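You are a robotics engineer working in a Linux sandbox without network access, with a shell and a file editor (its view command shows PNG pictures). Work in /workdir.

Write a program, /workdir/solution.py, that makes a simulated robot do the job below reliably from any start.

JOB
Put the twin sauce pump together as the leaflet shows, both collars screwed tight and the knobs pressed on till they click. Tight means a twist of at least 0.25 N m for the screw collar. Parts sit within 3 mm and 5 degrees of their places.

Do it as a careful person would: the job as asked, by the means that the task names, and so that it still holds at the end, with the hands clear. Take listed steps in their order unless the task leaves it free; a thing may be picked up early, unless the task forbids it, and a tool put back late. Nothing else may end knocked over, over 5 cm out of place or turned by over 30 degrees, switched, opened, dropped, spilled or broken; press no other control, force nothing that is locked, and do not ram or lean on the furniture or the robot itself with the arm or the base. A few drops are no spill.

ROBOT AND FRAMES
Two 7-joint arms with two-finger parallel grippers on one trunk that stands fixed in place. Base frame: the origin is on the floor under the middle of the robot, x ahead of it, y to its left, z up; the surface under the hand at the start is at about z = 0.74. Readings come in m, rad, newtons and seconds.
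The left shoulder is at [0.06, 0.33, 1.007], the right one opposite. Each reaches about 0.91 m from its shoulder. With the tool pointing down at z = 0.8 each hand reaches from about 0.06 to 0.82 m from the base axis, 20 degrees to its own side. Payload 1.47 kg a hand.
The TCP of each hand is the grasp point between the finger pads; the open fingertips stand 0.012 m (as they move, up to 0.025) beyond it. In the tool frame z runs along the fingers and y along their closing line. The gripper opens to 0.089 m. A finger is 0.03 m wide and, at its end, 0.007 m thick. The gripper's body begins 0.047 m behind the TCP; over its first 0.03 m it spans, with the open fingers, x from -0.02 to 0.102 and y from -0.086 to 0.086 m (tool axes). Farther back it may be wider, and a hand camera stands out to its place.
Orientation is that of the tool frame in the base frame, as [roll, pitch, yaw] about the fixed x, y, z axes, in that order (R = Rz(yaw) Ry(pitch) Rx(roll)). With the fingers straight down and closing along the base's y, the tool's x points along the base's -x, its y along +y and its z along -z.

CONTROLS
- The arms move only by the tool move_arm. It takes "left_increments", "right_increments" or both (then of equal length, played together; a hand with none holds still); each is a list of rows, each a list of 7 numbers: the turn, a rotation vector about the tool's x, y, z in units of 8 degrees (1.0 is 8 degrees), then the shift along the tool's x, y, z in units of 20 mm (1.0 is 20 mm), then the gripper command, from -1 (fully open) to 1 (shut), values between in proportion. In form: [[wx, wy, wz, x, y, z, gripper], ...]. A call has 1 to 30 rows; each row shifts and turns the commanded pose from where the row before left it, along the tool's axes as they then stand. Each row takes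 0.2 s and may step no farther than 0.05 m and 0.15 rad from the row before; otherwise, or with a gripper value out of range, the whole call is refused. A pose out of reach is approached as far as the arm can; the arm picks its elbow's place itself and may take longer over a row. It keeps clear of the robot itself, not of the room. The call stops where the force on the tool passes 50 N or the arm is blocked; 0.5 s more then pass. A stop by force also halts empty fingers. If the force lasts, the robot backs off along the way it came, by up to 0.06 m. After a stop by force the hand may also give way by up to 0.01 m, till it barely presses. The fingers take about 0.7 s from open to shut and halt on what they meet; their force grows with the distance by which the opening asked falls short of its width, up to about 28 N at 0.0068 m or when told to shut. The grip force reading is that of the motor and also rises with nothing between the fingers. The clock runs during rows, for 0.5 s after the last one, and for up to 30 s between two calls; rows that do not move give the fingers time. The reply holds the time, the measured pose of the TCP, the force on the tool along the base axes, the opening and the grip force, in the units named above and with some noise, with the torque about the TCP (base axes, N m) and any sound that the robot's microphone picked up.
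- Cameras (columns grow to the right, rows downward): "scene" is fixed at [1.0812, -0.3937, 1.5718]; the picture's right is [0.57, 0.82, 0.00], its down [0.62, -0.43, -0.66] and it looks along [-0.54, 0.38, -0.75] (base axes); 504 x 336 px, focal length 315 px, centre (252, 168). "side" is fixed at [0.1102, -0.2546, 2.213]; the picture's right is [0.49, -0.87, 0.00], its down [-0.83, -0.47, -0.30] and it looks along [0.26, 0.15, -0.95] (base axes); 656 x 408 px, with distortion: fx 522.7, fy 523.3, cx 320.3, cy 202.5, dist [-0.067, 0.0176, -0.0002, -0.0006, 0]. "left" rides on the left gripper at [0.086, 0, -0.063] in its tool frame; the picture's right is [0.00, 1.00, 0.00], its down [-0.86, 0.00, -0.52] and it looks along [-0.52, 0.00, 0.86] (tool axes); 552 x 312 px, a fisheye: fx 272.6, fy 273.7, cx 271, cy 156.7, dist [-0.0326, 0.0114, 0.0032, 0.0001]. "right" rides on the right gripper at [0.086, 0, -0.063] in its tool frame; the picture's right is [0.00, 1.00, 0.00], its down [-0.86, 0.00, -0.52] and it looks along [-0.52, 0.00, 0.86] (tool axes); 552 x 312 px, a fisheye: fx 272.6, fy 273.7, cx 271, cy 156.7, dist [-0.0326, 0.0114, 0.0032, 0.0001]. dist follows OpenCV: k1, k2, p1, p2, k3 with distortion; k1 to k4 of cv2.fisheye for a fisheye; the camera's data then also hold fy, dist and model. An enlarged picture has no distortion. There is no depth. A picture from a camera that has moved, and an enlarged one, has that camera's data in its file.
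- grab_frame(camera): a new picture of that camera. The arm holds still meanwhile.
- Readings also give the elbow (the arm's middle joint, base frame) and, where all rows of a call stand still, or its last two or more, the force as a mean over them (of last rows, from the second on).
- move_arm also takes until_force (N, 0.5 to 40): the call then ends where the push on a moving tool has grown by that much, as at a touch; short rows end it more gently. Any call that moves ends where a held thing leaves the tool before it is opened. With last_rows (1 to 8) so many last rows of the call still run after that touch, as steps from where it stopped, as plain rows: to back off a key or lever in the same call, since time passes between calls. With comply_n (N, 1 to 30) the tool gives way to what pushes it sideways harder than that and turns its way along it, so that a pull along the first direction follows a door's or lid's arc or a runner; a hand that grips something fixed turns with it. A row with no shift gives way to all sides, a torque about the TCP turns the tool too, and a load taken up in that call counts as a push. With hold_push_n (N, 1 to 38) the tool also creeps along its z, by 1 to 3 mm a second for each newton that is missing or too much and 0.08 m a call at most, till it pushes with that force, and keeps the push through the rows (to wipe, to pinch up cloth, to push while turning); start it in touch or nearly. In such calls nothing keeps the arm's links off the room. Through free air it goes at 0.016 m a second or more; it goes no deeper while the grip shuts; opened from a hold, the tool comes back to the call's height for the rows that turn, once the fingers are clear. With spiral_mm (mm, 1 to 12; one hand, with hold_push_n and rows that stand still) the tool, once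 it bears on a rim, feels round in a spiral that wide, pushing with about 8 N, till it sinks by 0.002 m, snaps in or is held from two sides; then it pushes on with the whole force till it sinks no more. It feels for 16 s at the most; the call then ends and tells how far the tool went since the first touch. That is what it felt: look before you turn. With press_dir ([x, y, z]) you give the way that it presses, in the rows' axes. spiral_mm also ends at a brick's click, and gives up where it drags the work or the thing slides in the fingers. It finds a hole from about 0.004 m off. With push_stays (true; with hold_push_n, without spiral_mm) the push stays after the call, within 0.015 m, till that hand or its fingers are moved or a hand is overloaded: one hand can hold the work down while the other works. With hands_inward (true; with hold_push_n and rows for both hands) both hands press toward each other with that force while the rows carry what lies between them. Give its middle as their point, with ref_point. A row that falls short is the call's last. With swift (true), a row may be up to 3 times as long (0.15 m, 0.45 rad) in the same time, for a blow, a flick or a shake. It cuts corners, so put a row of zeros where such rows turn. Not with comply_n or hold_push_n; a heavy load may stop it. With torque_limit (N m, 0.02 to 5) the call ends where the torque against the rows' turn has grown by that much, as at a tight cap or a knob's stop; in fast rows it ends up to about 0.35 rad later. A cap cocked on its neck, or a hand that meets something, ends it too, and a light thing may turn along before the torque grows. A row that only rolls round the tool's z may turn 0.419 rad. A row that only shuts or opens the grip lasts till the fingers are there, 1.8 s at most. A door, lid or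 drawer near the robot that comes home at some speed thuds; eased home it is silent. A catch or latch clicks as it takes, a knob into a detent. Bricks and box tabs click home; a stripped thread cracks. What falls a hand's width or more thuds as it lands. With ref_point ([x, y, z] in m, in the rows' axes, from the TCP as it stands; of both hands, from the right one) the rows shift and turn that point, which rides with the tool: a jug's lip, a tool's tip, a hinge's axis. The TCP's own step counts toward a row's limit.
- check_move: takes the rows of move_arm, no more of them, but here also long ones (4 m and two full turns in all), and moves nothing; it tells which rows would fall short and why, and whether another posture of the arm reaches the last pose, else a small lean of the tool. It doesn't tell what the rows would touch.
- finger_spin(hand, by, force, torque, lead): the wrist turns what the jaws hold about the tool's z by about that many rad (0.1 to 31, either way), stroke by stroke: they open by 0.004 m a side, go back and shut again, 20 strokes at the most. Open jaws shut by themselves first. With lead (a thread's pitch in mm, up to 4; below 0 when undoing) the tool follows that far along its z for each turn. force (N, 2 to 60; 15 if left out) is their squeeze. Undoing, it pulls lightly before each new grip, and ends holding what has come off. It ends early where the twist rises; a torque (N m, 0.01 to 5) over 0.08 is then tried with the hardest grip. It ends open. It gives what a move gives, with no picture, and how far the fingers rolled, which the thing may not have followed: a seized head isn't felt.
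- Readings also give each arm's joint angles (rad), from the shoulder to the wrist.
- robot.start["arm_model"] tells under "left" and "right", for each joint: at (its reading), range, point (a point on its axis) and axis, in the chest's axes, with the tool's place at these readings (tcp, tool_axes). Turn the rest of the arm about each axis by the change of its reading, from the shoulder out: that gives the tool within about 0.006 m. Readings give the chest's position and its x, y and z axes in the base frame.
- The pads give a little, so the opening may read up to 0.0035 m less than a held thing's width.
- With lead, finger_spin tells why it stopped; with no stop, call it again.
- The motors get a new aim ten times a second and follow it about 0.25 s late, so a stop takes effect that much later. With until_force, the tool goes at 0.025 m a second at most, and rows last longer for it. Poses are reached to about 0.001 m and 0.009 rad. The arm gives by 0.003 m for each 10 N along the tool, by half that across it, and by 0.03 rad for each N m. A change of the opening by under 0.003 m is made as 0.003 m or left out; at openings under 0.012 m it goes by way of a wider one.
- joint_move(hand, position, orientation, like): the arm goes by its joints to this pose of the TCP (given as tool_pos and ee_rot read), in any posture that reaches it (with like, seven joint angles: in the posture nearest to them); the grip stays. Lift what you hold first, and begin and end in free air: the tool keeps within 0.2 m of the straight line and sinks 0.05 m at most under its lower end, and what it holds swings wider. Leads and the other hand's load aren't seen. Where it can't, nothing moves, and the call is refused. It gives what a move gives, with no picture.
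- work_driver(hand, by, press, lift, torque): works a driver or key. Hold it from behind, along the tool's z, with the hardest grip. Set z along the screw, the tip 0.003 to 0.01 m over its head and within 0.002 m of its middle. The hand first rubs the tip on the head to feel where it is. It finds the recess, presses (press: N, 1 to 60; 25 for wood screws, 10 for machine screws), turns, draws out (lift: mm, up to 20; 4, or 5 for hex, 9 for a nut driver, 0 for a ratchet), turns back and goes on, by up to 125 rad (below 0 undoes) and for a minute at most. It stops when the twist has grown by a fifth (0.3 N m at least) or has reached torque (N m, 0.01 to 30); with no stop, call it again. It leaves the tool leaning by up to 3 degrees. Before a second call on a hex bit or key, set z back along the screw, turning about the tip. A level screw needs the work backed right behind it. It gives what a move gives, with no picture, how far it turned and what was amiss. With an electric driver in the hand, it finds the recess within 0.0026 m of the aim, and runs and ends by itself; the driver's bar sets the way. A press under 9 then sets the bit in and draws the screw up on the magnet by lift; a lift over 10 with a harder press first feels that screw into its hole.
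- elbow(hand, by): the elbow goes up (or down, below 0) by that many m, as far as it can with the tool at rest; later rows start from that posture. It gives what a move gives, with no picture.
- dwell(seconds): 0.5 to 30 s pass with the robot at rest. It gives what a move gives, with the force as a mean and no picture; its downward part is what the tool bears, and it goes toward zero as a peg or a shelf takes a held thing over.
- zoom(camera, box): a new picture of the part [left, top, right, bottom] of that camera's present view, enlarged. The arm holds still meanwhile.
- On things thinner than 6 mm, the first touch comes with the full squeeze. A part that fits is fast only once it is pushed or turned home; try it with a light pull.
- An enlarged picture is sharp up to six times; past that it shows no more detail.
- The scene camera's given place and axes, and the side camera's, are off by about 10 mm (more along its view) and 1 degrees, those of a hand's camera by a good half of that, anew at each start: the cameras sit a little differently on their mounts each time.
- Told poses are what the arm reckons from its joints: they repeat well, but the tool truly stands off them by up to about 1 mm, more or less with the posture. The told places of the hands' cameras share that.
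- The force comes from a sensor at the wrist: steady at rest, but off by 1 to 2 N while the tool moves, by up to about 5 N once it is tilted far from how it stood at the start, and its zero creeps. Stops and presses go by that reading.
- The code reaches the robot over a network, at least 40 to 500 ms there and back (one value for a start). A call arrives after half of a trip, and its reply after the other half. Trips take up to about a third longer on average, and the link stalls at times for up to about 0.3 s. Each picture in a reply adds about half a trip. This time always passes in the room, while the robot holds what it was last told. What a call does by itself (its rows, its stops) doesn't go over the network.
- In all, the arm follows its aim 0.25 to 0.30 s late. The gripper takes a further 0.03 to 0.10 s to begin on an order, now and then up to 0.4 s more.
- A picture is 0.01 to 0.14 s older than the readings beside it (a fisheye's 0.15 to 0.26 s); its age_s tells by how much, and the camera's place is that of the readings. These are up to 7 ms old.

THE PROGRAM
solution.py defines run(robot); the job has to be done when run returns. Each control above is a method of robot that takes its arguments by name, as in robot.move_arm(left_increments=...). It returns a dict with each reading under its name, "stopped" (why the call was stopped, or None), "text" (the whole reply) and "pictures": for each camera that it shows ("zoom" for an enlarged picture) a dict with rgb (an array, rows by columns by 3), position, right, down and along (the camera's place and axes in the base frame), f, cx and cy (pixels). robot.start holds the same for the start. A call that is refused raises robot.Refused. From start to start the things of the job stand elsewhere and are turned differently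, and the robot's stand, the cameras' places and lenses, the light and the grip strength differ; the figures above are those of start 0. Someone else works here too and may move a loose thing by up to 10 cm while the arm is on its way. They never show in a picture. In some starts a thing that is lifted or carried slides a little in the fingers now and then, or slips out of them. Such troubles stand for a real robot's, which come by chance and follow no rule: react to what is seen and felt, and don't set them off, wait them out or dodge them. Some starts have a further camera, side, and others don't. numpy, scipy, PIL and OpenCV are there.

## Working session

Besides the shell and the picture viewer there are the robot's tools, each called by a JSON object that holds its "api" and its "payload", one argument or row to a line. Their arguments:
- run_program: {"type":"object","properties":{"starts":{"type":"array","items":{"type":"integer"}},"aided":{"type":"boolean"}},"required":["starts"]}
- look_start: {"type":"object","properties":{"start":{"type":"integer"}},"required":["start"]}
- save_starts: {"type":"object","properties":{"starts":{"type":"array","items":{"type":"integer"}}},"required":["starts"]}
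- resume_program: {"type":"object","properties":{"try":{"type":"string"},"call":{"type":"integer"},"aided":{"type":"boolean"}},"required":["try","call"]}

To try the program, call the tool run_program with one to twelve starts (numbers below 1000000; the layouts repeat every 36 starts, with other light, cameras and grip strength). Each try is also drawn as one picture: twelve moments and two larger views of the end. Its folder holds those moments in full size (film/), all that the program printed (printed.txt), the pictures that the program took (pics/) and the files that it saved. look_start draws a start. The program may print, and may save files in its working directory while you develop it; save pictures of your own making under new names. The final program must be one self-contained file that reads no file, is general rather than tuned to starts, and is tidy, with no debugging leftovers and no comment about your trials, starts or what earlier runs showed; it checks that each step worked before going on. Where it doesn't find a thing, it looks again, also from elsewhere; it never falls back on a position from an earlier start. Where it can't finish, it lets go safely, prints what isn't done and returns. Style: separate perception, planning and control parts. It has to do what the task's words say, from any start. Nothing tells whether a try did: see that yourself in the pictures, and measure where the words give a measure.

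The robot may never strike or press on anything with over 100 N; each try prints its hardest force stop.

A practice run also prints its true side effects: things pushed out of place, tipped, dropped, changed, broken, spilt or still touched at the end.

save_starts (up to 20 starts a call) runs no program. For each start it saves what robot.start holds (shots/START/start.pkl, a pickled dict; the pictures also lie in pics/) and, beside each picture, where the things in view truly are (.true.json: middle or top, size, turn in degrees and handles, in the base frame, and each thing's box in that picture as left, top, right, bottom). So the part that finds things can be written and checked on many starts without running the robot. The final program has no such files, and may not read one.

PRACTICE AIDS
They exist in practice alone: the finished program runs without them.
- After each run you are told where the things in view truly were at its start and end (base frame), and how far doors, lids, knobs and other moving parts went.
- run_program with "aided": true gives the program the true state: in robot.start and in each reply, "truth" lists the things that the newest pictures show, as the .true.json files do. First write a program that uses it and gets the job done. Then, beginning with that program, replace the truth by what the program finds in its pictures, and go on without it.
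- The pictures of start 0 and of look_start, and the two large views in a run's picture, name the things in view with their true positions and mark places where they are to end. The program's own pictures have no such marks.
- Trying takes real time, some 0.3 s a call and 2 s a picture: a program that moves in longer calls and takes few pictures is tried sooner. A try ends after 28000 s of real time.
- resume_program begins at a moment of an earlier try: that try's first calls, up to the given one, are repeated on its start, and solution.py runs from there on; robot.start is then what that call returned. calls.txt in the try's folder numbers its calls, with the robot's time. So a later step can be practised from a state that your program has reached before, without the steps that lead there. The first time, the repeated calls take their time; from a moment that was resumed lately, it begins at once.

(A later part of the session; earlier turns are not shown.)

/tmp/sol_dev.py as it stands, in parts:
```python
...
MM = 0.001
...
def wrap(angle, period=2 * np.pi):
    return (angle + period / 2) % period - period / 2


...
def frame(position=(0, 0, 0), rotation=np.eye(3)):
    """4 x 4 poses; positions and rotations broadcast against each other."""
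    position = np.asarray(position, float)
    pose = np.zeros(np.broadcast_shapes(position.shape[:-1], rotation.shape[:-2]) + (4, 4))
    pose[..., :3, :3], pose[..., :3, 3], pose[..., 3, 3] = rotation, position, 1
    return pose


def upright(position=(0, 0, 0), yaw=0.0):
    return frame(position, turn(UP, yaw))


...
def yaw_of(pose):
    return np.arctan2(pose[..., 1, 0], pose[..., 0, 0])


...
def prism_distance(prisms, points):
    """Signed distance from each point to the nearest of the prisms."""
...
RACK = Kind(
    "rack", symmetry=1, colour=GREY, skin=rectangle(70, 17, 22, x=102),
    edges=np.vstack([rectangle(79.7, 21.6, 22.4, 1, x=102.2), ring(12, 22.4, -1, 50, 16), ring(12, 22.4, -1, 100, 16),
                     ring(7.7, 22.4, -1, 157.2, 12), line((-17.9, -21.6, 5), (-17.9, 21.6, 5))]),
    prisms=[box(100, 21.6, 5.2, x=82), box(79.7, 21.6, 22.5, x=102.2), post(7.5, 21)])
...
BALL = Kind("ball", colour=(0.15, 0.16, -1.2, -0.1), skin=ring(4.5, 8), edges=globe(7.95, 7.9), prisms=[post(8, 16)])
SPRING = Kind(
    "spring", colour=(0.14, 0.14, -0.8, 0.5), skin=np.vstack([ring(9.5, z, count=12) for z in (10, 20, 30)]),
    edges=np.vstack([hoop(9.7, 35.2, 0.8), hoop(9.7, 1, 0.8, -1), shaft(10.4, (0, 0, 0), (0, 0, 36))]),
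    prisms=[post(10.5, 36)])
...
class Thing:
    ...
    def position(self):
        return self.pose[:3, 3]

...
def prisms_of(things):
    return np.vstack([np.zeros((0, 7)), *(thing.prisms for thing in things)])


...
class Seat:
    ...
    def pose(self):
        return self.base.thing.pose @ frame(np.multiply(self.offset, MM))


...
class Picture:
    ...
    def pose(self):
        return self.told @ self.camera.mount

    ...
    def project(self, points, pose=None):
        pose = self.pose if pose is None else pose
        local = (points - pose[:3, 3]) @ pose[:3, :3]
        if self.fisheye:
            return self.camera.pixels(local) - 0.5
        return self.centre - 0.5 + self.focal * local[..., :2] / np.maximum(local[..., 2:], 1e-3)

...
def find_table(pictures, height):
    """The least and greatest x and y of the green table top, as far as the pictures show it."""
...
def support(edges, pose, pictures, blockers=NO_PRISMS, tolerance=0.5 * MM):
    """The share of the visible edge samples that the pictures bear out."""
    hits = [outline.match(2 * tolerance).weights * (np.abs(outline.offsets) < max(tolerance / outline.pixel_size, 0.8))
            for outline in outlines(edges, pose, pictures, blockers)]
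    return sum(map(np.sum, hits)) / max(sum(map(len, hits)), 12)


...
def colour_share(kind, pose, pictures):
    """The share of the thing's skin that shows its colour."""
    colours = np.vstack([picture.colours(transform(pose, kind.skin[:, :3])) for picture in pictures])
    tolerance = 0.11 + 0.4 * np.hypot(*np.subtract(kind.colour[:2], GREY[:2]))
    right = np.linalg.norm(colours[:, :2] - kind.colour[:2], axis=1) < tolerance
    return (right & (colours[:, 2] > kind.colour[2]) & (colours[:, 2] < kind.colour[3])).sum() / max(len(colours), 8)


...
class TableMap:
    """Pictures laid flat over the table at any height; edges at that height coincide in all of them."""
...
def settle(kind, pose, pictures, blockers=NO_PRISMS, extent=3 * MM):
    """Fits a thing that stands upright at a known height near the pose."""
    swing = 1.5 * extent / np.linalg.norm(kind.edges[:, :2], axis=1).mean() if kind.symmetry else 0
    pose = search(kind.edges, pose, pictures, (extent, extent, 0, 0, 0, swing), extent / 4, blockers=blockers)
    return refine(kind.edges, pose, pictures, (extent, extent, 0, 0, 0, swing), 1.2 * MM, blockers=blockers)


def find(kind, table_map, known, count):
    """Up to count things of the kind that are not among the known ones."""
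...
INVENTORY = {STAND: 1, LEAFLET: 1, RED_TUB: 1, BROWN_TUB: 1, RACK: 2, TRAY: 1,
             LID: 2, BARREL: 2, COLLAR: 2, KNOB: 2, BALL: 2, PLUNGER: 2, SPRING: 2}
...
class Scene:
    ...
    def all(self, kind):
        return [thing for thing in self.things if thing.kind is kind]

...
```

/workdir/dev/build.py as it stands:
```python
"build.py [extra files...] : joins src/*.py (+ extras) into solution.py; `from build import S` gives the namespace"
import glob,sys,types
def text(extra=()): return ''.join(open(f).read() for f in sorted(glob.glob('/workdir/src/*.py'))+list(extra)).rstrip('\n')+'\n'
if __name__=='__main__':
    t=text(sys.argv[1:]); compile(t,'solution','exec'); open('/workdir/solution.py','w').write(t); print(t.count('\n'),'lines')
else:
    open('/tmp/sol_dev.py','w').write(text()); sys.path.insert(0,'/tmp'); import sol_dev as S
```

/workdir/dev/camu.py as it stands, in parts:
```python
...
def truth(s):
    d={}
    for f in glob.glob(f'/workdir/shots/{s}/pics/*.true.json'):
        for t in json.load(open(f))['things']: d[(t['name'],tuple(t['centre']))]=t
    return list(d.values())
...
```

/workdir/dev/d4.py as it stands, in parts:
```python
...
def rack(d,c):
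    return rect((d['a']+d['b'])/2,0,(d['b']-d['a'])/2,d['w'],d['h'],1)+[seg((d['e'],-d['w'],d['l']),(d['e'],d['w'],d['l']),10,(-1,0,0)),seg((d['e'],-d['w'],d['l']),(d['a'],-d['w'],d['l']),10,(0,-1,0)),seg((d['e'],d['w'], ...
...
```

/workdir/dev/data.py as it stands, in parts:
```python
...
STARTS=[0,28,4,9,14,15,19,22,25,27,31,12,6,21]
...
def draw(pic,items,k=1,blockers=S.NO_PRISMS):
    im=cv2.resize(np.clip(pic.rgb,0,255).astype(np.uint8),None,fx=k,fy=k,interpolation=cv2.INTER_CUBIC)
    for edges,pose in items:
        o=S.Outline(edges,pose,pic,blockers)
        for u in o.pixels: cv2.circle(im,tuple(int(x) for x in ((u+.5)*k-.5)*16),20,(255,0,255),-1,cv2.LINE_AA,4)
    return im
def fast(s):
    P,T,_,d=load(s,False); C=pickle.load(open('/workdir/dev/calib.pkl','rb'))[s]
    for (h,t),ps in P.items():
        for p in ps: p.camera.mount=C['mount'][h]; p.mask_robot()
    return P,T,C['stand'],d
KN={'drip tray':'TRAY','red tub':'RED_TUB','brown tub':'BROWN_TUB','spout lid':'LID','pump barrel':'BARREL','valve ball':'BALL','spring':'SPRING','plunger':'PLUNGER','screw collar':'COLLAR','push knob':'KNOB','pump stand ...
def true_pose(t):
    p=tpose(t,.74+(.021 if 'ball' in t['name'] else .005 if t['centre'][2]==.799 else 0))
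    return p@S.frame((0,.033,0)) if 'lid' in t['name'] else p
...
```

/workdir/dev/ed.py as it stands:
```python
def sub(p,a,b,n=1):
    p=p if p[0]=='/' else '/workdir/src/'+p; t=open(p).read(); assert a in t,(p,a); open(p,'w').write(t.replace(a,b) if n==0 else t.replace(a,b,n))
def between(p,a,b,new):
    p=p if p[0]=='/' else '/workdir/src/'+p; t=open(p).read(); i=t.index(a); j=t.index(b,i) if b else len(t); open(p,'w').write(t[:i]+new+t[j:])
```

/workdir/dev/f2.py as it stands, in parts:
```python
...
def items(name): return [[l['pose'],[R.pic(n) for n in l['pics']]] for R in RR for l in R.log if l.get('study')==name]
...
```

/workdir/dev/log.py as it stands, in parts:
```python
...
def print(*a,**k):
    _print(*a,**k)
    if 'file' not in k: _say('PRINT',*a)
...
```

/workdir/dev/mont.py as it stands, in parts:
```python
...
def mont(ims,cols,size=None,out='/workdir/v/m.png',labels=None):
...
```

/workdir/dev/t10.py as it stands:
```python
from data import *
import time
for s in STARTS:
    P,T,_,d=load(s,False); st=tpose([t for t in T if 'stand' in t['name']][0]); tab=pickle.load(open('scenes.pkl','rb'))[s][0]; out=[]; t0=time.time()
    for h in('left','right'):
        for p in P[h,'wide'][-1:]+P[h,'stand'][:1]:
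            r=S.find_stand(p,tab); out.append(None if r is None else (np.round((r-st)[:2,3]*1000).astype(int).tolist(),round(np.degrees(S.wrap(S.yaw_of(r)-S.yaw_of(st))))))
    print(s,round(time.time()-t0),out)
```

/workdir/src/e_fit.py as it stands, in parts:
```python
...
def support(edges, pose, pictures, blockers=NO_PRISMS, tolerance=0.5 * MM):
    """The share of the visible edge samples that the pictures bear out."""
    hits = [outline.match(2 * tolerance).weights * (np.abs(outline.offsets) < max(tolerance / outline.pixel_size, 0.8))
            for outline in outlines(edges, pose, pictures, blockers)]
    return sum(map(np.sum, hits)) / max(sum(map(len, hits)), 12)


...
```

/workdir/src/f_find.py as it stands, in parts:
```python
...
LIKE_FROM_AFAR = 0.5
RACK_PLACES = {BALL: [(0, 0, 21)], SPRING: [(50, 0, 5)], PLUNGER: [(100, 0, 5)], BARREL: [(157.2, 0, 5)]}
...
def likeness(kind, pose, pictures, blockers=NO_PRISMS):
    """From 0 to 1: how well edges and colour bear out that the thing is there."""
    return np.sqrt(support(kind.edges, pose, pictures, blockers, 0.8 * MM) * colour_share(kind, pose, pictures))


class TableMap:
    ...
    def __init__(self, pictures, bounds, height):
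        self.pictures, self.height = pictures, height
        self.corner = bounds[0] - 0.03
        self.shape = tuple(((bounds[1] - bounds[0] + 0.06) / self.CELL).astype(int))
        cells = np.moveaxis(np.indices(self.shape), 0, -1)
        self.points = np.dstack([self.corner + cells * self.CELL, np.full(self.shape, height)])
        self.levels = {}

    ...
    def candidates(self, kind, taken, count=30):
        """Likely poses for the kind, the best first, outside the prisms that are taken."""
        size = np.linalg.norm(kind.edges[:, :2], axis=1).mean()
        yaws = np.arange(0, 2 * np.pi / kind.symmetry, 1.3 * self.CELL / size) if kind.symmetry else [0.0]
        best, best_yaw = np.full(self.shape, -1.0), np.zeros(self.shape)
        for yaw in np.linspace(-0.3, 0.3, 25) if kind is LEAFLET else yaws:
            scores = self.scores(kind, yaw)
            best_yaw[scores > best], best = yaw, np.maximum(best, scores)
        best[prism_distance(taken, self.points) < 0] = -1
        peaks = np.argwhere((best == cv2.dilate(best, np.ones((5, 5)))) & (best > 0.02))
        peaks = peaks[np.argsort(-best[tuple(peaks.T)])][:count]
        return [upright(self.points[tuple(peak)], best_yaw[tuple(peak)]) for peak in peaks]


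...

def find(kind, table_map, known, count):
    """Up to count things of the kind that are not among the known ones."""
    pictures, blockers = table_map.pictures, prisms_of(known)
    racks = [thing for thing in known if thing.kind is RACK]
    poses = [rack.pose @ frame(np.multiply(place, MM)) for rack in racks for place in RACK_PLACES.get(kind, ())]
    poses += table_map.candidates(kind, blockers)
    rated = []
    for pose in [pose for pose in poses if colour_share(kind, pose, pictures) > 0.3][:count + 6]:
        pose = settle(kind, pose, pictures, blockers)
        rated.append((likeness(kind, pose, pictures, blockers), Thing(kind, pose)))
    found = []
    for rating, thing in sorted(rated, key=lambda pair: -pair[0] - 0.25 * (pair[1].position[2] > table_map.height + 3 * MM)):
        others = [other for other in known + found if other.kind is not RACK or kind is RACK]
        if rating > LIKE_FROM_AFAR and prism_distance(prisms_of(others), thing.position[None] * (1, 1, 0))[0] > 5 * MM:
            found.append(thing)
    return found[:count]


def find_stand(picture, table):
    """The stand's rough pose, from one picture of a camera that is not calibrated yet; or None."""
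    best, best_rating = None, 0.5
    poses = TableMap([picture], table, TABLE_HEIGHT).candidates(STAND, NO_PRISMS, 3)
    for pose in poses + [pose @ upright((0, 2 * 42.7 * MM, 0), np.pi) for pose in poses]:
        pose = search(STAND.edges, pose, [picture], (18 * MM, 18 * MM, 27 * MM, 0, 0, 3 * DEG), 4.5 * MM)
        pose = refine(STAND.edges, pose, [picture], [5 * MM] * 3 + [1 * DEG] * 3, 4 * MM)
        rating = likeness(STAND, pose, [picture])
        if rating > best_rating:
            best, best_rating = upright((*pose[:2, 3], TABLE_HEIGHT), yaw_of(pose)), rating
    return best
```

```bash
cd /workdir; cat dev/data.py dev/mont.py; cat runs/016_start0/dev.txt | cut -c1-220 | head -60; df -h /workdir | tail -1
```

```text
from build import S
import pickle,glob,numpy as np,cv2,camu
from mont import mont
STARTS=[0,28,4,9,14,15,19,22,25,27,31,12,6,21]
def tpose(t,z=.74): return S.upright((*t['centre'][:2],z),np.radians(t['yaw']))
def load(s,calib=True):
    d=pickle.load(open(glob.glob(f'/workdir/runs/01[23]_start{s}/log.pkl')[0],'rb'))
    cams={h:S.Camera(d['start']['pictures'][h]) for h in('left','right')}
    P={(h,t):[S.Picture(l['data'],cams[h],l['spheres']) for l in d['log'] if l['side']==h and l['tag']==t] for h in cams for t in('wide','stand')}
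    T=camu.truth(s); st=tpose([t for t in T if 'stand' in t['name']][0]); stands={}
    if calib:
        for h in cams: stands[h]=S.calibrate(cams[h],S.frame((.008,-.006,0))@st@S.upright(yaw=.02),P[h,'stand'],P[h,'wide'])
    return P,T,stands,d
def draw(pic,items,k=1,blockers=S.NO_PRISMS):
    im=cv2.resize(np.clip(pic.rgb,0,255).astype(np.uint8),None,fx=k,fy=k,interpolation=cv2.INTER_CUBIC)
    for edges,pose in items:
        o=S.Outline(edges,pose,pic,blockers)
        for u in o.pixels: cv2.circle(im,tuple(int(x) for x in ((u+.5)*k-.5)*16),20,(255,0,255),-1,cv2.LINE_AA,4)
    return im
def fast(s):
    P,T,_,d=load(s,False); C=pickle.load(open('/workdir/dev/calib.pkl','rb'))[s]
    for (h,t),ps in P.items():
        for p in ps: p.camera.mount=C['mount'][h]; p.mask_robot()
    return P,T,C['stand'],d
KN={'drip tray':'TRAY','red tub':'RED_TUB','brown tub':'BROWN_TUB','spout lid':'LID','pump barrel':'BARREL','valve ball':'BALL','spring':'SPRING','plunger':'PLUNGER','screw collar':'COLLAR','push knob':'KNOB','pump stand':'STAND'}
def true_pose(t):
    p=tpose(t,.74+(.021 if 'ball' in t['name'] else .005 if t['centre'][2]==.799 else 0))
    return p@S.frame((0,.033,0)) if 'lid' in t['name'] else p
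def fit_dims(model,dims,free,items,spread,reaches=(4,3,2,1.5,1,.7),dspread=5.):
    "items: list of [pose,pictures]; model(**dims)->edges (constant sample count)"
    n=len(free); x=np.zeros(n+6*len(items)); sp=np.r_[[dspread]*n,np.tile(spread,len(items))]
    D=lambda x:dict(dims,**{k:dims[k]+x[i] for i,k in enumerate(free)})
    PO=lambda x,j:items[j][0]@S.nudge(x[n+6*j:n+6*j+6])
    def pts(e,pose,pic):
        rays=e[:,:3]-S.transform(np.linalg.inv(pose),pic.eye[None]); return e[:,:3]+e[:,9:]*S.unit(np.cross(e[:,3:6],rays))
    for r in reaches:
        e=model(**D(x)); seen=[]
        for j,(pose,pics) in enumerate(items):
            for o in S.outlines(e,PO(x,j),pics):
                al=pts(e,PO(x,j),o.picture); idx=np.linalg.norm(al[None]-o.points[:,None],axis=2).argmin(1); seen.append((j,o.match(r/1000),idx))
        def mis(x):
            e=model(**D(x)); out=[]
            for j,o,idx in seen:
                p=PO(x,j); out.append(((o.picture.project(S.transform(p,pts(e,p,o.picture)[idx]))-o.pixels)*o.normals).sum(1)-o.offsets)
            return np.concatenate(out)
        w=np.concatenate([o.weights for _,o,_ in seen]); x=S.robust_step(mis,w,x,sp,max(.25*r/1000/seen[0][1].pixel_size,.5))
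    print({k:round(float(v),2) for k,v in D(x).items() if k in free},'med px',np.median(abs(mis(x))[w>.5]).round(2),int(w.sum()),len(w))
    return D(x),[PO(x,j) for j in range(len(items))]
import sys,pickle,numpy as np,cv2
from PIL import Image
def mont(ims,cols,size=None,out='/workdir/v/m.png',labels=None):
    T=[]
    size=size or (max(i.shape[1] for i in ims),max(i.shape[0] for i in ims))
    for k,i in enumerate(ims):
        if i.ndim==2: i=np.dstack([i]*3)
        s=min(size[0]/i.shape[1],size[1]/i.shape[0]); j=cv2.resize(i,None,fx=s,fy=s,interpolation=cv2.INTER_AREA if s<1 else cv2.INTER_CUBIC)[:size[1],:size[0]]
        t=np.zeros((size[1],size[0],3),np.uint8); t[:j.shape[0],:j.shape[1]]=j
        if labels: cv2.putText(t,str(labels[k]),(4,16),0,0.5,(255,255,0),1)
        T.append(t)
    while len(T)%cols: T.append(np.zeros_like(T[0]))
    Image.fromarray(np.vstack([np.hstack(T[i:i+cols]) for i in range(0,len(T),cols)])).save(out)
if __name__=='__main__':
    import glob
    run=sorted(glob.glob(f'/workdir/runs/{sys.argv[1]}*'))[0]
    L=pickle.load(open(run+'/log.pkl','rb')); idx=eval(sys.argv[2]); cols=int(sys.argv[3]); sz=eval(sys.argv[4]) if len(sys.argv)>4 else None
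    mont([L[i]['pic']['rgb'] for i in idx],cols,sz,labels=[f"{i} {L[i]['tag']}" for i in idx],out=sys.argv[5] if len(sys.argv)>5 else '/workdir/v/m.png')
[32] calibrate d[6.4, -3.6, 0.0] r[0.0, 0.0, 0.5] mount d[3.4, -2.5, 0.6] r[0.2, 0.3, -0.5] sup 0.95
[64] calibrate d[6.1, 3.3, -0.4] r[0.0, 0.0, 0.3] mount d[-6.7, -6.9, 2.4] r[-0.1, 0.4, -0.2] sup 0.98
[66] update leaflet[723, 103] red tub[590, -202] brown tub[558, 190] rack[383, -165] rack[383, 210] drip tray[379, 12] lid[654, 385] lid[604, -309] barrel[753, -405] barrel[506, 419] collar[494, -297] collar[538, 287] kn
[66] PLAN drip tray right lean 0 cost 0.0/0.7 open 72/63 lift 0.05/0.05 clock 140.1
[69] confirm drip tray True d[-2.4, 1.6, 0.0] r[0.0, 0.0, -0.2] sup 0.98 col 0.95
[73]    move_arm right STOP row 5 (right hand): the held thing left the tool [] ([377.1, 13.9, 818.9], [0.0, -0.5, -0.6], [0.07, 0.02, 0.0], 27.2)
[73] PRINT Trouble: a free move was stopped: stopped in row 5 (right hand): the held thing left the tool; the commanded pose is now the measured one
[84] update leaflet[723, 103] red tub[590, -202] brown tub[558, 190] rack[383, -165] rack[383, 210] lid[654, 385] lid[604, -309] barrel[753, -405] barrel[506, 419] collar[494, -297] collar[538, 287] knob[609, -424] knob[
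[84] PLAN drip tray right lean 0 cost 0.0/0.7 open 72/63 lift 0.05/0.05 clock 196.6
[87] confirm drip tray True d[0.6, -0.1, 0.0] r[0.0, 0.0, 0.1] sup 0.98 col 0.95
[95] held drip tray d[0.2, -0.1, 0.1] r[0.1, 0.1, 0.1] sup 0.95
[96] confirm stand True d[-0.1, 0.3, 0.0] r[0.0, 0.0, -0.0] sup 0.97 col 1.00
[99]    move_arm right STOP row 11 (right hand): touch [] ([512.6, -8.1, 781.3], [0.1, -0.2, 0.5], [-0.08, 0.03, 0.01], 54.1)
[99] insert True d[0.3, -0.2, -0.0] r[-0.1, 0.1, 0.1] F [0.1, -0.2, 0.5] sway [0.0, 0.0]
[102] seated drip tray d[0.5, 0.3, -0.7] r[-0.6, 0.2, 0.2] sup 0.96 col 0.74
[102] PLAN red tub right lean 0 cost 0.0/0.0 open 21/21 lift 0.13/0.09 clock 233.3
[105] confirm red tub True d[1.1, 0.1, 0.0] r[0.0, 0.0, 0.1] sup 1.00 col 0.90
[112] held red tub d[-0.8, 0.0, 0.2] r[-0.0, -0.2, 0.1] sup 0.97
[113] confirm stand True d[0.0, 0.1, 0.0] r[0.0, 0.0, 0.1] sup 0.83 col 0.91
[116]    move_arm right STOP row 20 (right hand): touch [] ([618.6, 15.5, 844.4], [0.4, -0.5, -0.3], [0.05, 0.1, 0.01], 2.9)
[116] insert True d[-0.1, 0.4, -0.1] r[-0.0, 0.3, -0.2] F [0.4, -0.5, -0.3] sway [0.0, 0.0]
[119] seated red tub d[0.9, 0.7, 0.2] r[-0.0, 0.1, -0.1] sup 0.92 col 0.96
[119] PLAN brown tub left lean 0 cost 0.0/0.0 open 21/21 lift 0.13/0.09 clock 274.6
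[124] confirm brown tub True d[0.2, 0.3, 0.0] r[0.0, 0.0, 0.2] sup 0.93 col 0.52
[132] held brown tub d[-0.7, 1.0, -0.5] r[-0.4, -0.3, -0.1] sup 0.93
[133] confirm stand True d[-0.3, -0.6, 0.0] r[0.0, 0.0, -0.0] sup 0.97 col 1.00
[136]    move_arm left STOP row 8 (left hand): touch [] ([580.4, -66.7, 874.8], [-0.3, -0.4, 0.8], [0.12, -0.05, 0.02], 2.9)
[138]    move_arm left STOP row 16 (left hand): touch [] ([579.5, -66.4, 844.8], [0.1, -0.4, 0.7], [0.12, 0.01, 0.01], 2.9)
[138] insert True d[-1.2, 0.1, 1.0] r[-0.0, 0.5, -0.0] F [0.1, -0.4, 0.7] sway [0.0, 0.0]
[141] seated brown tub d[-0.1, 0.3, 0.2] r[0.1, -0.1, -0.1] sup 0.96 col 0.92
[141] PLAN lid left lean 0 cost 0.0/0.0 open 60/60 lift 0.07/0.05 clock 324.8
[144] confirm lid True d[0.9, -1.0, 0.0] r[0.0, 0.0, -1.1] sup 0.72 col 1.00
[148]    move_arm left STOP row 5 (left hand): the held thing left the tool [] ([655.7, 384.0, 830.8], [0.0, -0.2, 0.6], [0.02, 0.05, -0.01], 0.0)
[148] PRINT Trouble: a free move was stopped: stopped in row 5 (left hand): the held thing left the tool; the commanded pose is now the measured one
[160] update leaflet[723, 103] rack[383, -165] rack[383, 210] lid[604, -309] barrel[753, -405] barrel[506, 420] collar[494, -297] collar[538, 286] knob[609, -424] knob[470, 309] ball[384, 212] ball[384, -165] plunger[334
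[160] PLAN lid left lean 0 cost 0.0/0.0 open 60/60 lift 0.07/0.05 clock 365.9
[163] confirm lid True d[0.7, -0.9, 0.0] r[0.0, 0.0, 0.2] sup 0.78 col 1.00
[171] held lid d[0.7, 0.4, -0.9] r[0.0, 0.1, -0.1] sup 0.63
[172] confirm red tub False d[0.0, 0.0, 0.0] r[0.0, 0.0, 0.0] sup 0.00 col 0.00
[172] PRINT Trouble: the red tub is not where it was
[172] PRINT Not done: the red tub is not where it was
[172] END wall 583 cpu 42 clock 395.0
/dev/vda        252G  2.5G   79G   3% /
```

View /workdir/start0/pics/000_scene.png

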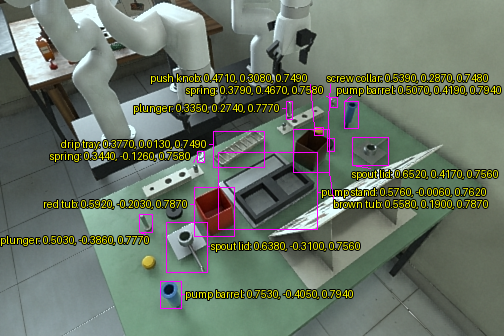

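```bash
cd /workdir/dev; cat > t8.py <<'EOF'
from data import *
import time,sys
OUT={}
_l=S.likeness; RAT=[]
def lk(kind,pose,pictures,blockers=S.NO_PRISMS):
    r=_l(kind,pose,pictures,blockers); RAT.append((r,pose)); return r
S.likeness=lk
for s in eval(sys.argv[1]) if len(sys.argv)>1 else STARTS:
    P,T,st,d=fast(s); W=P['left','wide']+P['right','wide']; t0=time.time()
    B=S.find_table(W,.74); M=S.TableMap(W,B,(st['left'][2,3]+st['right'][2,3])/2); known=[]; txt=''
    for k,n in S.INVENTORY.items():
        RAT.clear(); f=S.find(k,M,known,n); known+=f
        tr=[true_pose(t) for t in T if getattr(S,KN[t['name']]) is k]
        err=max([min([np.linalg.norm((p-x.pose)[:2,3]) for x in f],default=1)+(min(abs(S.wrap(S.yaw_of(p)-S.yaw_of(x.pose),2*np.pi/k.symmetry)) for x in f)>.05 if k.symmetry and f else 0) for p in tr],default=0)
        good=[r for r,p in RAT if any(p is x.pose for x in f)]
        bad=[r for r,p in RAT if all(np.linalg.norm((p-x.pose)[:2,3])>.015 for x in f)]
        txt+=f"{k.name[:4]} {' '.join(f'{r*100:.0f}' for r in good)}{'/%.0f'%(max(bad)*100) if bad else ''}{' !!%.0f'%(err*1000) if err>.003 or len(f)<n else ''}|"
    print(s,round(time.time()-t0),txt,flush=True); OUT[s]=(B,[(x.kind.name,x.pose) for x in known])
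EOF
(python3 t8.py "[0,28,4,9,14,15,19]" > /tmp/a.txt &) ; python3 t8.py "[22,25,27,31,12,6,21]" > /tmp/b.txt; sleep 15; cat /tmp/a.txt /tmp/b.txt; python3 t10.py
```

```text
0 36 stan 80/73|leaf 89/71|red  86|brow 77/37|rack 95 96/69|drip 83/65|lid 91 82/44|barr 91 86|coll 95 90/27|knob 88 91|ball 84 78/50|plun 80 82/77 !!641|spri 77/48 !!594|
28 32 stan 82/70|leaf 86/71|red  86/35|brow 90/41|rack 97 93/71|drip 85/62|lid 86 84/38|barr 84 89|coll 86 84/32|knob 85 80|ball 86 86/81|plun 77 76/47|spri 55 80/73 !!366|
4 30 stan 89/78|leaf 91/72|red  93/45|brow 83/39|rack 97 96/69|drip 86/73|lid 82 91/40|barr 91 86|coll 97 91/33|knob 90 90|ball 93 86/58|plun 76 78/51|spri 89 67/49|
9 31 stan 95/85|leaf 95/69|red  92/43|brow 84/44|rack 95 98/72|drip 94/72|lid 92 89/48|barr 89 90|coll 96 95/29|knob 87 84|ball 87 81/81|plun 82 82/39|spri 54 82/51 !!312|
14 33 stan 89/77|leaf 83/73|red  83/44|brow 83/40|rack 97 91/71|drip 90/66|lid 91 84/44 !!3|barr 86 84|coll 90 87/32|knob 87 85|ball 89 86/67|plun 75 77/55|spri 77 68/47|
15 31 stan 91/81|leaf 95/76|red  77/22|brow 84/32|rack 93 93/69|drip 88/64|lid 87 82/46|barr 83 88|coll 94 80/30|knob 91 82|ball 86 82/68|plun 75 74/50|spri 65 83/49|
19 22 stan 91/81|leaf 92/73|red  93/34|brow 84|rack 96 93/68|drip 80/73|lid 87 88/44|barr 87 89|coll 96 93/33|knob 90 87|ball 91 85/76|plun 75 80/51|spri 86 88/49|
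22 35 stan 84/72|leaf 82/67|red  83/46|brow 82/25|rack 93 93/68|drip 79/63 !!3|lid 84 87/43|barr 90 85|coll 86 90/38|knob 86 88|ball 87 84/62|plun 83 79/45|spri 55 75/74 !!108|
25 33 stan 84/72|leaf 84/69|red  89/34|brow 81|rack 95 83/68|drip 77/52|lid 87 91/33|barr 87 86|coll 88 89/30|knob 83 82|ball 85 80/55|plun 74 79/53|spri 76 82/62|
27 28 stan 92/83|leaf 93/65|red  90/24|brow 81/25|rack 94 85/66|drip 91/77|lid 94 84/30|barr 86 87/24|coll 89 92/29|knob 88 93|ball 82 90/72|plun 78 81/48|spri 81 80/50|
31 30 stan 92/82|leaf 94/70|red  94/47|brow 87/46|rack 96 96/70|drip 83/66|lid 90 93/46|barr 91 84|coll 97 91/31|knob 85 77|ball 87 90/76|plun 79 82/51|spri 73 85/49|
12 28 stan 87/75|leaf 93/73|red  93/45|brow 87/41|rack 96 96/69|drip 84/62|lid 89 89/33|barr 85 89|coll 92 92/41|knob 85 !!1|ball 90 89/72|plun 80 79/55|spri 79 86/46|
6 33 stan 83/72|leaf 89/74|red  86/43|brow 78|rack 97 83/69|drip 80/61|lid 76 82/41|barr 92 87|coll 96 86/31|knob 82 83|ball 90 89/66|plun 79 77/47|spri 71 72/46|
21 25 stan 89/78|leaf 92/75|red  90/46|brow 79/41|rack 96 91/72|drip 81/63|lid 83 88/38|barr 87 85|coll 94 89/31|knob 87 88|ball 88 83/72|plun 77 63/51|spri 85 66/46|
0 13 [([-9, 2], -1), ([-6, 3], -1), ([-5, -1], -1), ([-6, -2], -1)]
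28 13 [([6, 7], 1), ([5, 8], 1), ([1, -3], 0), ([0, -4], 0)]
4 10 [([-5, -6], -1), ([-2, -5], -1), ([-2, -1], -1), ([-2, -1], 0)]
9 11 [([-12, -1], 0), ([-9, -1], 0), ([-1, 0], 0), ([-1, -2], 0)]
14 11 [([1, -6], -1), ([4, -3], -1), ([-10, -8], 0), ([-8, -8], 0)]
15 14 [([-3, -2], -1), ([0, 0], -1), ([-3, -1], 0), ([-4, -1], 0)]
19 12 [([-12, 4], 0), ([-9, 3], 0), ([-3, -2], 1), ([-1, -3], 1)]
22 12 [([0, 0], 0), ([2, 4], 0), ([1, 0], 0), ([0, -1], 0)]
25 10 [([0, -9], -1), ([0, -6], -1), ([-3, -1], 0), ([0, -2], 0)]
27 11 [([0, -7], 0), ([1, -6], 0), ([7, 3], 0), ([7, 1], 0)]
31 12 [([-1, -3], 0), ([-2, -3], 0), ([-5, -4], -1), ([-5, -4], -1)]
12 15 [([-1, 2], 0), ([0, 3], 0), ([1, -4], 0), ([0, -6], 0)]
6 11 [([2, 1], 1), ([0, 4], 1), ([3, -1], 0), ([5, -3], 0)]
21 11 [([6, -5], 0), ([7, -4], 0), ([3, 4], 0), ([4, 2], 0)]
```

```bash
cd /workdir/dev; cat > t12.py <<'EOF'
from data import *
import collections
Z=collections.defaultdict(list)
for s in range(36):
    for t in camu.truth(s): Z[t['name'],round(t['centre'][2],3)].append(s)
for k,v in sorted(Z.items()): print(k,len(v),v if len(v)<8 else '')
s=0
P,T,st,d=fast(s); W=P['left','wide']+P['right','wide']
B=S.find_table(W,.74); M=S.TableMap(W,B,(st['left'][2,3]+st['right'][2,3])/2); known=[]
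for k,n in S.INVENTORY.items():
    f=S.find(k,M,known,n); known+=f; print(k.name,[(np.round(x.position*1000).tolist(),round(np.degrees(S.yaw_of(x.pose)))) for x in f])
EOF
python3 t12.py
```

```text
('brown tub', 0.787) 36 
('drip tray', 0.749) 36 
('plunger', 0.777) 72 
('pump barrel', 0.794) 71 
('pump barrel', 0.799) 1 [25]
('pump stand', 0.762) 36 
('push knob', 0.749) 36 
('red tub', 0.787) 36 
('screw collar', 0.748) 36 
('spout lid', 0.756) 72 
('spring', 0.758) 72 
('valve ball', 0.768) 72 
stand [([576.0, -7.0, 740.0], -88)]
leaflet [([723.0, 103.0, 740.0], 0)]
red tub [([590.0, -202.0, 740.0], 87)]
brown tub [([557.0, 189.0, 740.0], 15)]
rack [([383.0, 210.0, 740.0], 90), ([384.0, -165.0, 740.0], -90)]
drip tray [([377.0, 12.0, 740.0], 98)]
lid [([655.0, 385.0, 740.0], -174), ([604.0, -308.0, 740.0], 88)]
barrel [([752.0, -405.0, 740.0], 0), ([506.0, 419.0, 740.0], 0)]
collar [([494.0, -296.0, 740.0], 0), ([538.0, 287.0, 740.0], 0)]
knob [([608.0, -424.0, 740.0], 0), ([470.0, 308.0, 740.0], 0)]
ball [([384.0, 210.0, 761.0], 90), ([384.0, -165.0, 761.0], -90)]
plunger [([971.0, 357.0, 740.0], 0), ([502.0, -386.0, 740.0], 0)]
spring [([378.0, 467.0, 740.0], 0)]
```

```bash
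cd /workdir/dev; cat > t13.py <<'EOF'
from data import *
import sys
def crops(s,kind,pos,half=.06):
    P,T,st,d=fast(s); W=P['left','wide']+P['right','wide']; pose=S.settle(kind,S.upright(np.array(pos)/1000),W); out=[]
    print(s,kind.name,pose[:3,3].round(4),'sup',S.support(kind.edges,pose,W,S.NO_PRISMS,.0008),'col',S.colour_share(kind,pose,W),S.find_table(W,.74).round(3).tolist())
    for p in W:
        u=p.project(pose[None,:3,3]+(0,0,.025))[0]; r=40
        if not(0<u[0]<552 and 0<u[1]<552): continue
        im=draw(p,[(kind.edges,pose)],3); im=cv2.copyMakeBorder(im,3*r,3*r,3*r,3*r,0); u=(u*3).astype(int)
        out.append(im[u[1]:u[1]+6*r,u[0]:u[0]+6*r])
    return (out+[np.zeros((240,240,3),np.uint8)]*6)[:6]
ims=crops(0,S.PLUNGER,(971,357,740))+crops(0,S.PLUNGER,(335,274,740))+crops(0,S.SPRING,(344,-126,740))
mont(ims,6,(240,240))
EOF
python3 t13.py
```

```text
0 plunger [0.9708 0.357  0.74  ] sup 0.34046054 col 1.0 [[0.312, -0.536], [0.956, 0.58]]
0 plunger [0.334 0.274 0.74 ] sup 0.61836976 col 0.975 [[0.312, -0.536], [0.956, 0.58]]
0 spring [ 0.3422 -0.1249  0.74  ] sup 0.68198824 col 0.9873417721518988 [[0.312, -0.536], [0.956, 0.58]]
```

View /workdir/v/m.png

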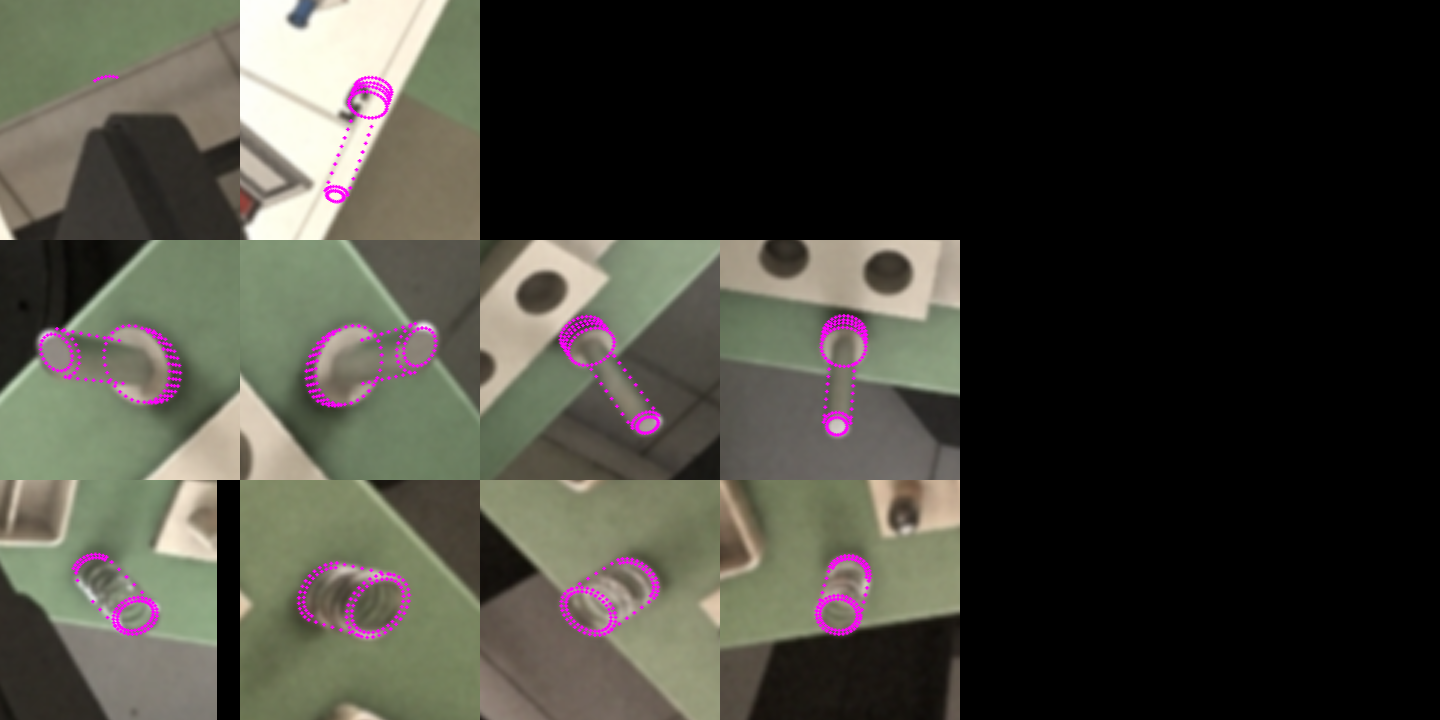

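```bash
cd /workdir/dev; python3 - <<'EOF'
from ed import *
sub('e_fit.py','''    """The share of the visible edge samples that the pictures bear out."""''','''    """The share of the visible edge samples that the pictures bear out; less if hardly any are visible."""''')
sub('e_fit.py','max(sum(map(len, hits)), 12)','max(sum(map(len, hits)), len(edges) * (1 if len(pictures) > 1 else 0.2))')
sub('f_find.py','''        self.pictures, self.height = pictures, height
''','''        self.pictures, self.bounds, self.height = pictures, bounds, height
''')
sub('f_find.py','''        best[prism_distance(taken, self.points) < 0] = -1
''','''        off_table = ((self.points[..., :2] < self.bounds[0]) | (self.points[..., :2] > self.bounds[1])).any(2)
        best[off_table | (prism_distance(taken, self.points) < 0)] = -1
''')
between('f_find.py','def find(kind','def find_stand','''def find(kind, table_map, known, count):
    """Up to count things of the kind that are not among the known ones."""
    pictures, blockers = table_map.pictures, prisms_of(known)
    racks = [thing for thing in known if thing.kind is RACK]
    poses = [rack.pose @ frame(np.multiply(place, MM)) for rack in racks for place in RACK_PLACES.get(kind, ())]
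    poses += table_map.candidates(kind, blockers)
    rated = []
    for pose in [pose for pose in poses if colour_share(kind, pose, pictures) > 0.3][:count + (12 if kind is SPRING else 6)]:
        pose = settle(kind, pose, pictures, blockers)
        rating = likeness(kind, pose, pictures, blockers)
        if rating > LIKE_FROM_AFAR:
            on_its_post = kind is BALL and pose[2, 3] > table_map.height + 3 * MM
            rated.append((rating + 0.25 * on_its_post, Thing(kind, pose)))
    found = []
    for _, thing in sorted(rated, key=lambda pair: -pair[0]):
        others = [other for other in known + found if other.kind is not RACK or kind is RACK]
        if prism_distance(prisms_of(others), thing.position[None] * (1, 1, 0))[0] > 5 * MM:
            found.append(thing)
    return found[:count]


''')
EOF
(python3 t8.py "[0,28,4,9,14,15,19]" > /tmp/a.txt &) ; python3 t8.py "[22,25,27,31,12,6,21]" > /tmp/b.txt; sleep 15; cat /tmp/a.txt /tmp/b.txt
```

```text
0 23 stan 80/73|leaf 89/71|red  86|brow 77/37|rack 95 96/69|drip 83/65|lid 91 82/44|barr 91 86|coll 95 90/27|knob 88 91|ball 84 78/49|plun 77 80/48|spri 77 81/48|
28 23 stan 82/70|leaf 86/71|red  86/35|brow 90/41|rack 97 93/71|drip 85/62|lid 86 84/38|barr 84 89|coll 86 84|knob 85 80|ball 86 86/81|plun 77 76/47|spri 80 73/55|
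4 24 stan 89/78|leaf 91/72|red  93/45|brow 83/39|rack 97 96/69|drip 86/73|lid 82 91/40|barr 91 86|coll 97 91/33|knob 90 90|ball 93 86/63|plun 76 78/51|spri 89 67/49|
9 23 stan 95/85|leaf 95/69|red  92/43|brow 84/44|rack 95 98/72|drip 94/72|lid 92 89/48|barr 89 90|coll 96 95/29|knob 87 84|ball 87 81/81|plun 82 82/39|spri 54 82/51 !!312|
14 24 stan 89/77|leaf 83/73|red  83/44|brow 83/40|rack 97 91/71|drip 90/66|lid 91 84/44 !!3|barr 86 84|coll 90 87/32|knob 87 85|ball 89 86/67|plun 75 77/55|spri 77 68/50|
15 21 stan 91/81|leaf 95/76|red  77/22|brow 84/32|rack 93 93/69|drip 88/64|lid 87 82/46|barr 83 88|coll 94 80/30|knob 91 82|ball 86 82/63|plun 75 74/50|spri 65 83/51|
19 27 stan 91/81|leaf 92/73|red  93/34|brow 84|rack 96 93/68|drip 80/73|lid 87 88/44|barr 87 89|coll 96 93/28|knob 90 87|ball 91 85/75|plun 75 80/56|spri 86 88/49|
22 24 stan 84/72|leaf 82/67|red  83/46|brow 82/25|rack 93 93/68|drip 79/63 !!3|lid 84 87/43|barr 90 85|coll 86 90/28|knob 86 88|ball 87 84/62|plun 83 79/45|spri 74 75/55|
25 21 stan 84/72|leaf 84/69|red  89/34|brow 81|rack 95 83/68|drip 77/52|lid 87 91/33|barr 87 86|coll 88 89/30|knob 83 82|ball 85 80/73|plun 74 79/53|spri 76 82/47|
27 23 stan 92/83|leaf 93/65|red  90/24|brow 81/25|rack 94 85/66|drip 91/77|lid 94 84/30|barr 86 87/24|coll 89 92/29|knob 88 93|ball 82 90/72|plun 78 81/48|spri 81 80/57|
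31 24 stan 92/82|leaf 94/70|red  94/47|brow 87/46|rack 96 96/70|drip 83/66|lid 90 93/46|barr 91 84|coll 97 91/31|knob 85 77|ball 87 90/76|plun 79 82/51|spri 73 85/49|
12 22 stan 87/75|leaf 93/73|red  93/45|brow 87/41|rack 96 96/69|drip 84/62|lid 89 89/33|barr 85 89|coll 92 92/26|knob 85 !!1|ball 90 89/69|plun 80 79/55|spri 79 86/46|
6 25 stan 83/72|leaf 89/74|red  86/43|brow 78|rack 97 83/69|drip 80/61|lid 76 82/41|barr 92 87|coll 96 86/31|knob 82 83|ball 90 89/66|plun 79 77/47|spri 71 72/46|
21 25 stan 89/78|leaf 92/75|red  90/46|brow 79/41|rack 96 91/72|drip 81/63|lid 83 88/38|barr 87 85|coll 94 89/31|knob 87 88|ball 88 83/66|plun 77 63/51|spri 85 66/51|
```

```bash
cd /workdir/dev; python3 - <<'EOF'
from data import *
for s in (9,12): print([(t['name'],t['centre']) for t in camu.truth(s) if t['name'] in ('spring','push knob')])
exec(open('t13.py').read().split('ims=')[0])
sp=[t['centre'] for t in camu.truth(9) if t['name']=='spring']
ims=[]
for c in sp: ims+=crops(9,S.SPRING,(c[0]*1000,c[1]*1000,740))
P,T,st,d=fast(12); W=P['left','wide']+P['right','wide']
mont(ims,6,(240,240)); mont([p.rgb.astype(np.uint8) for p in W],4,(380,380),out='/workdir/v/n.png')
EOF
```

```text
[('spring', [0.427, 0.02, 0.758]), ('spring', [0.616, -0.457, 0.758]), ('push knob', [0.58, 0.331, 0.749])]
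[('spring', [0.559, 0.124, 0.758]), ('spring', [0.839, -0.374, 0.758]), ('push knob', [0.748, 0.226, 0.749])]
9 spring [0.4252 0.0224 0.74  ] sup 0.2811321 col 0.625 [[0.412, -0.536], [1.06, 0.584]]
9 spring [ 0.6153 -0.4569  0.74  ] sup 0.68382937 col 0.9236111111111112 [[0.412, -0.536], [1.06, 0.584]]
```

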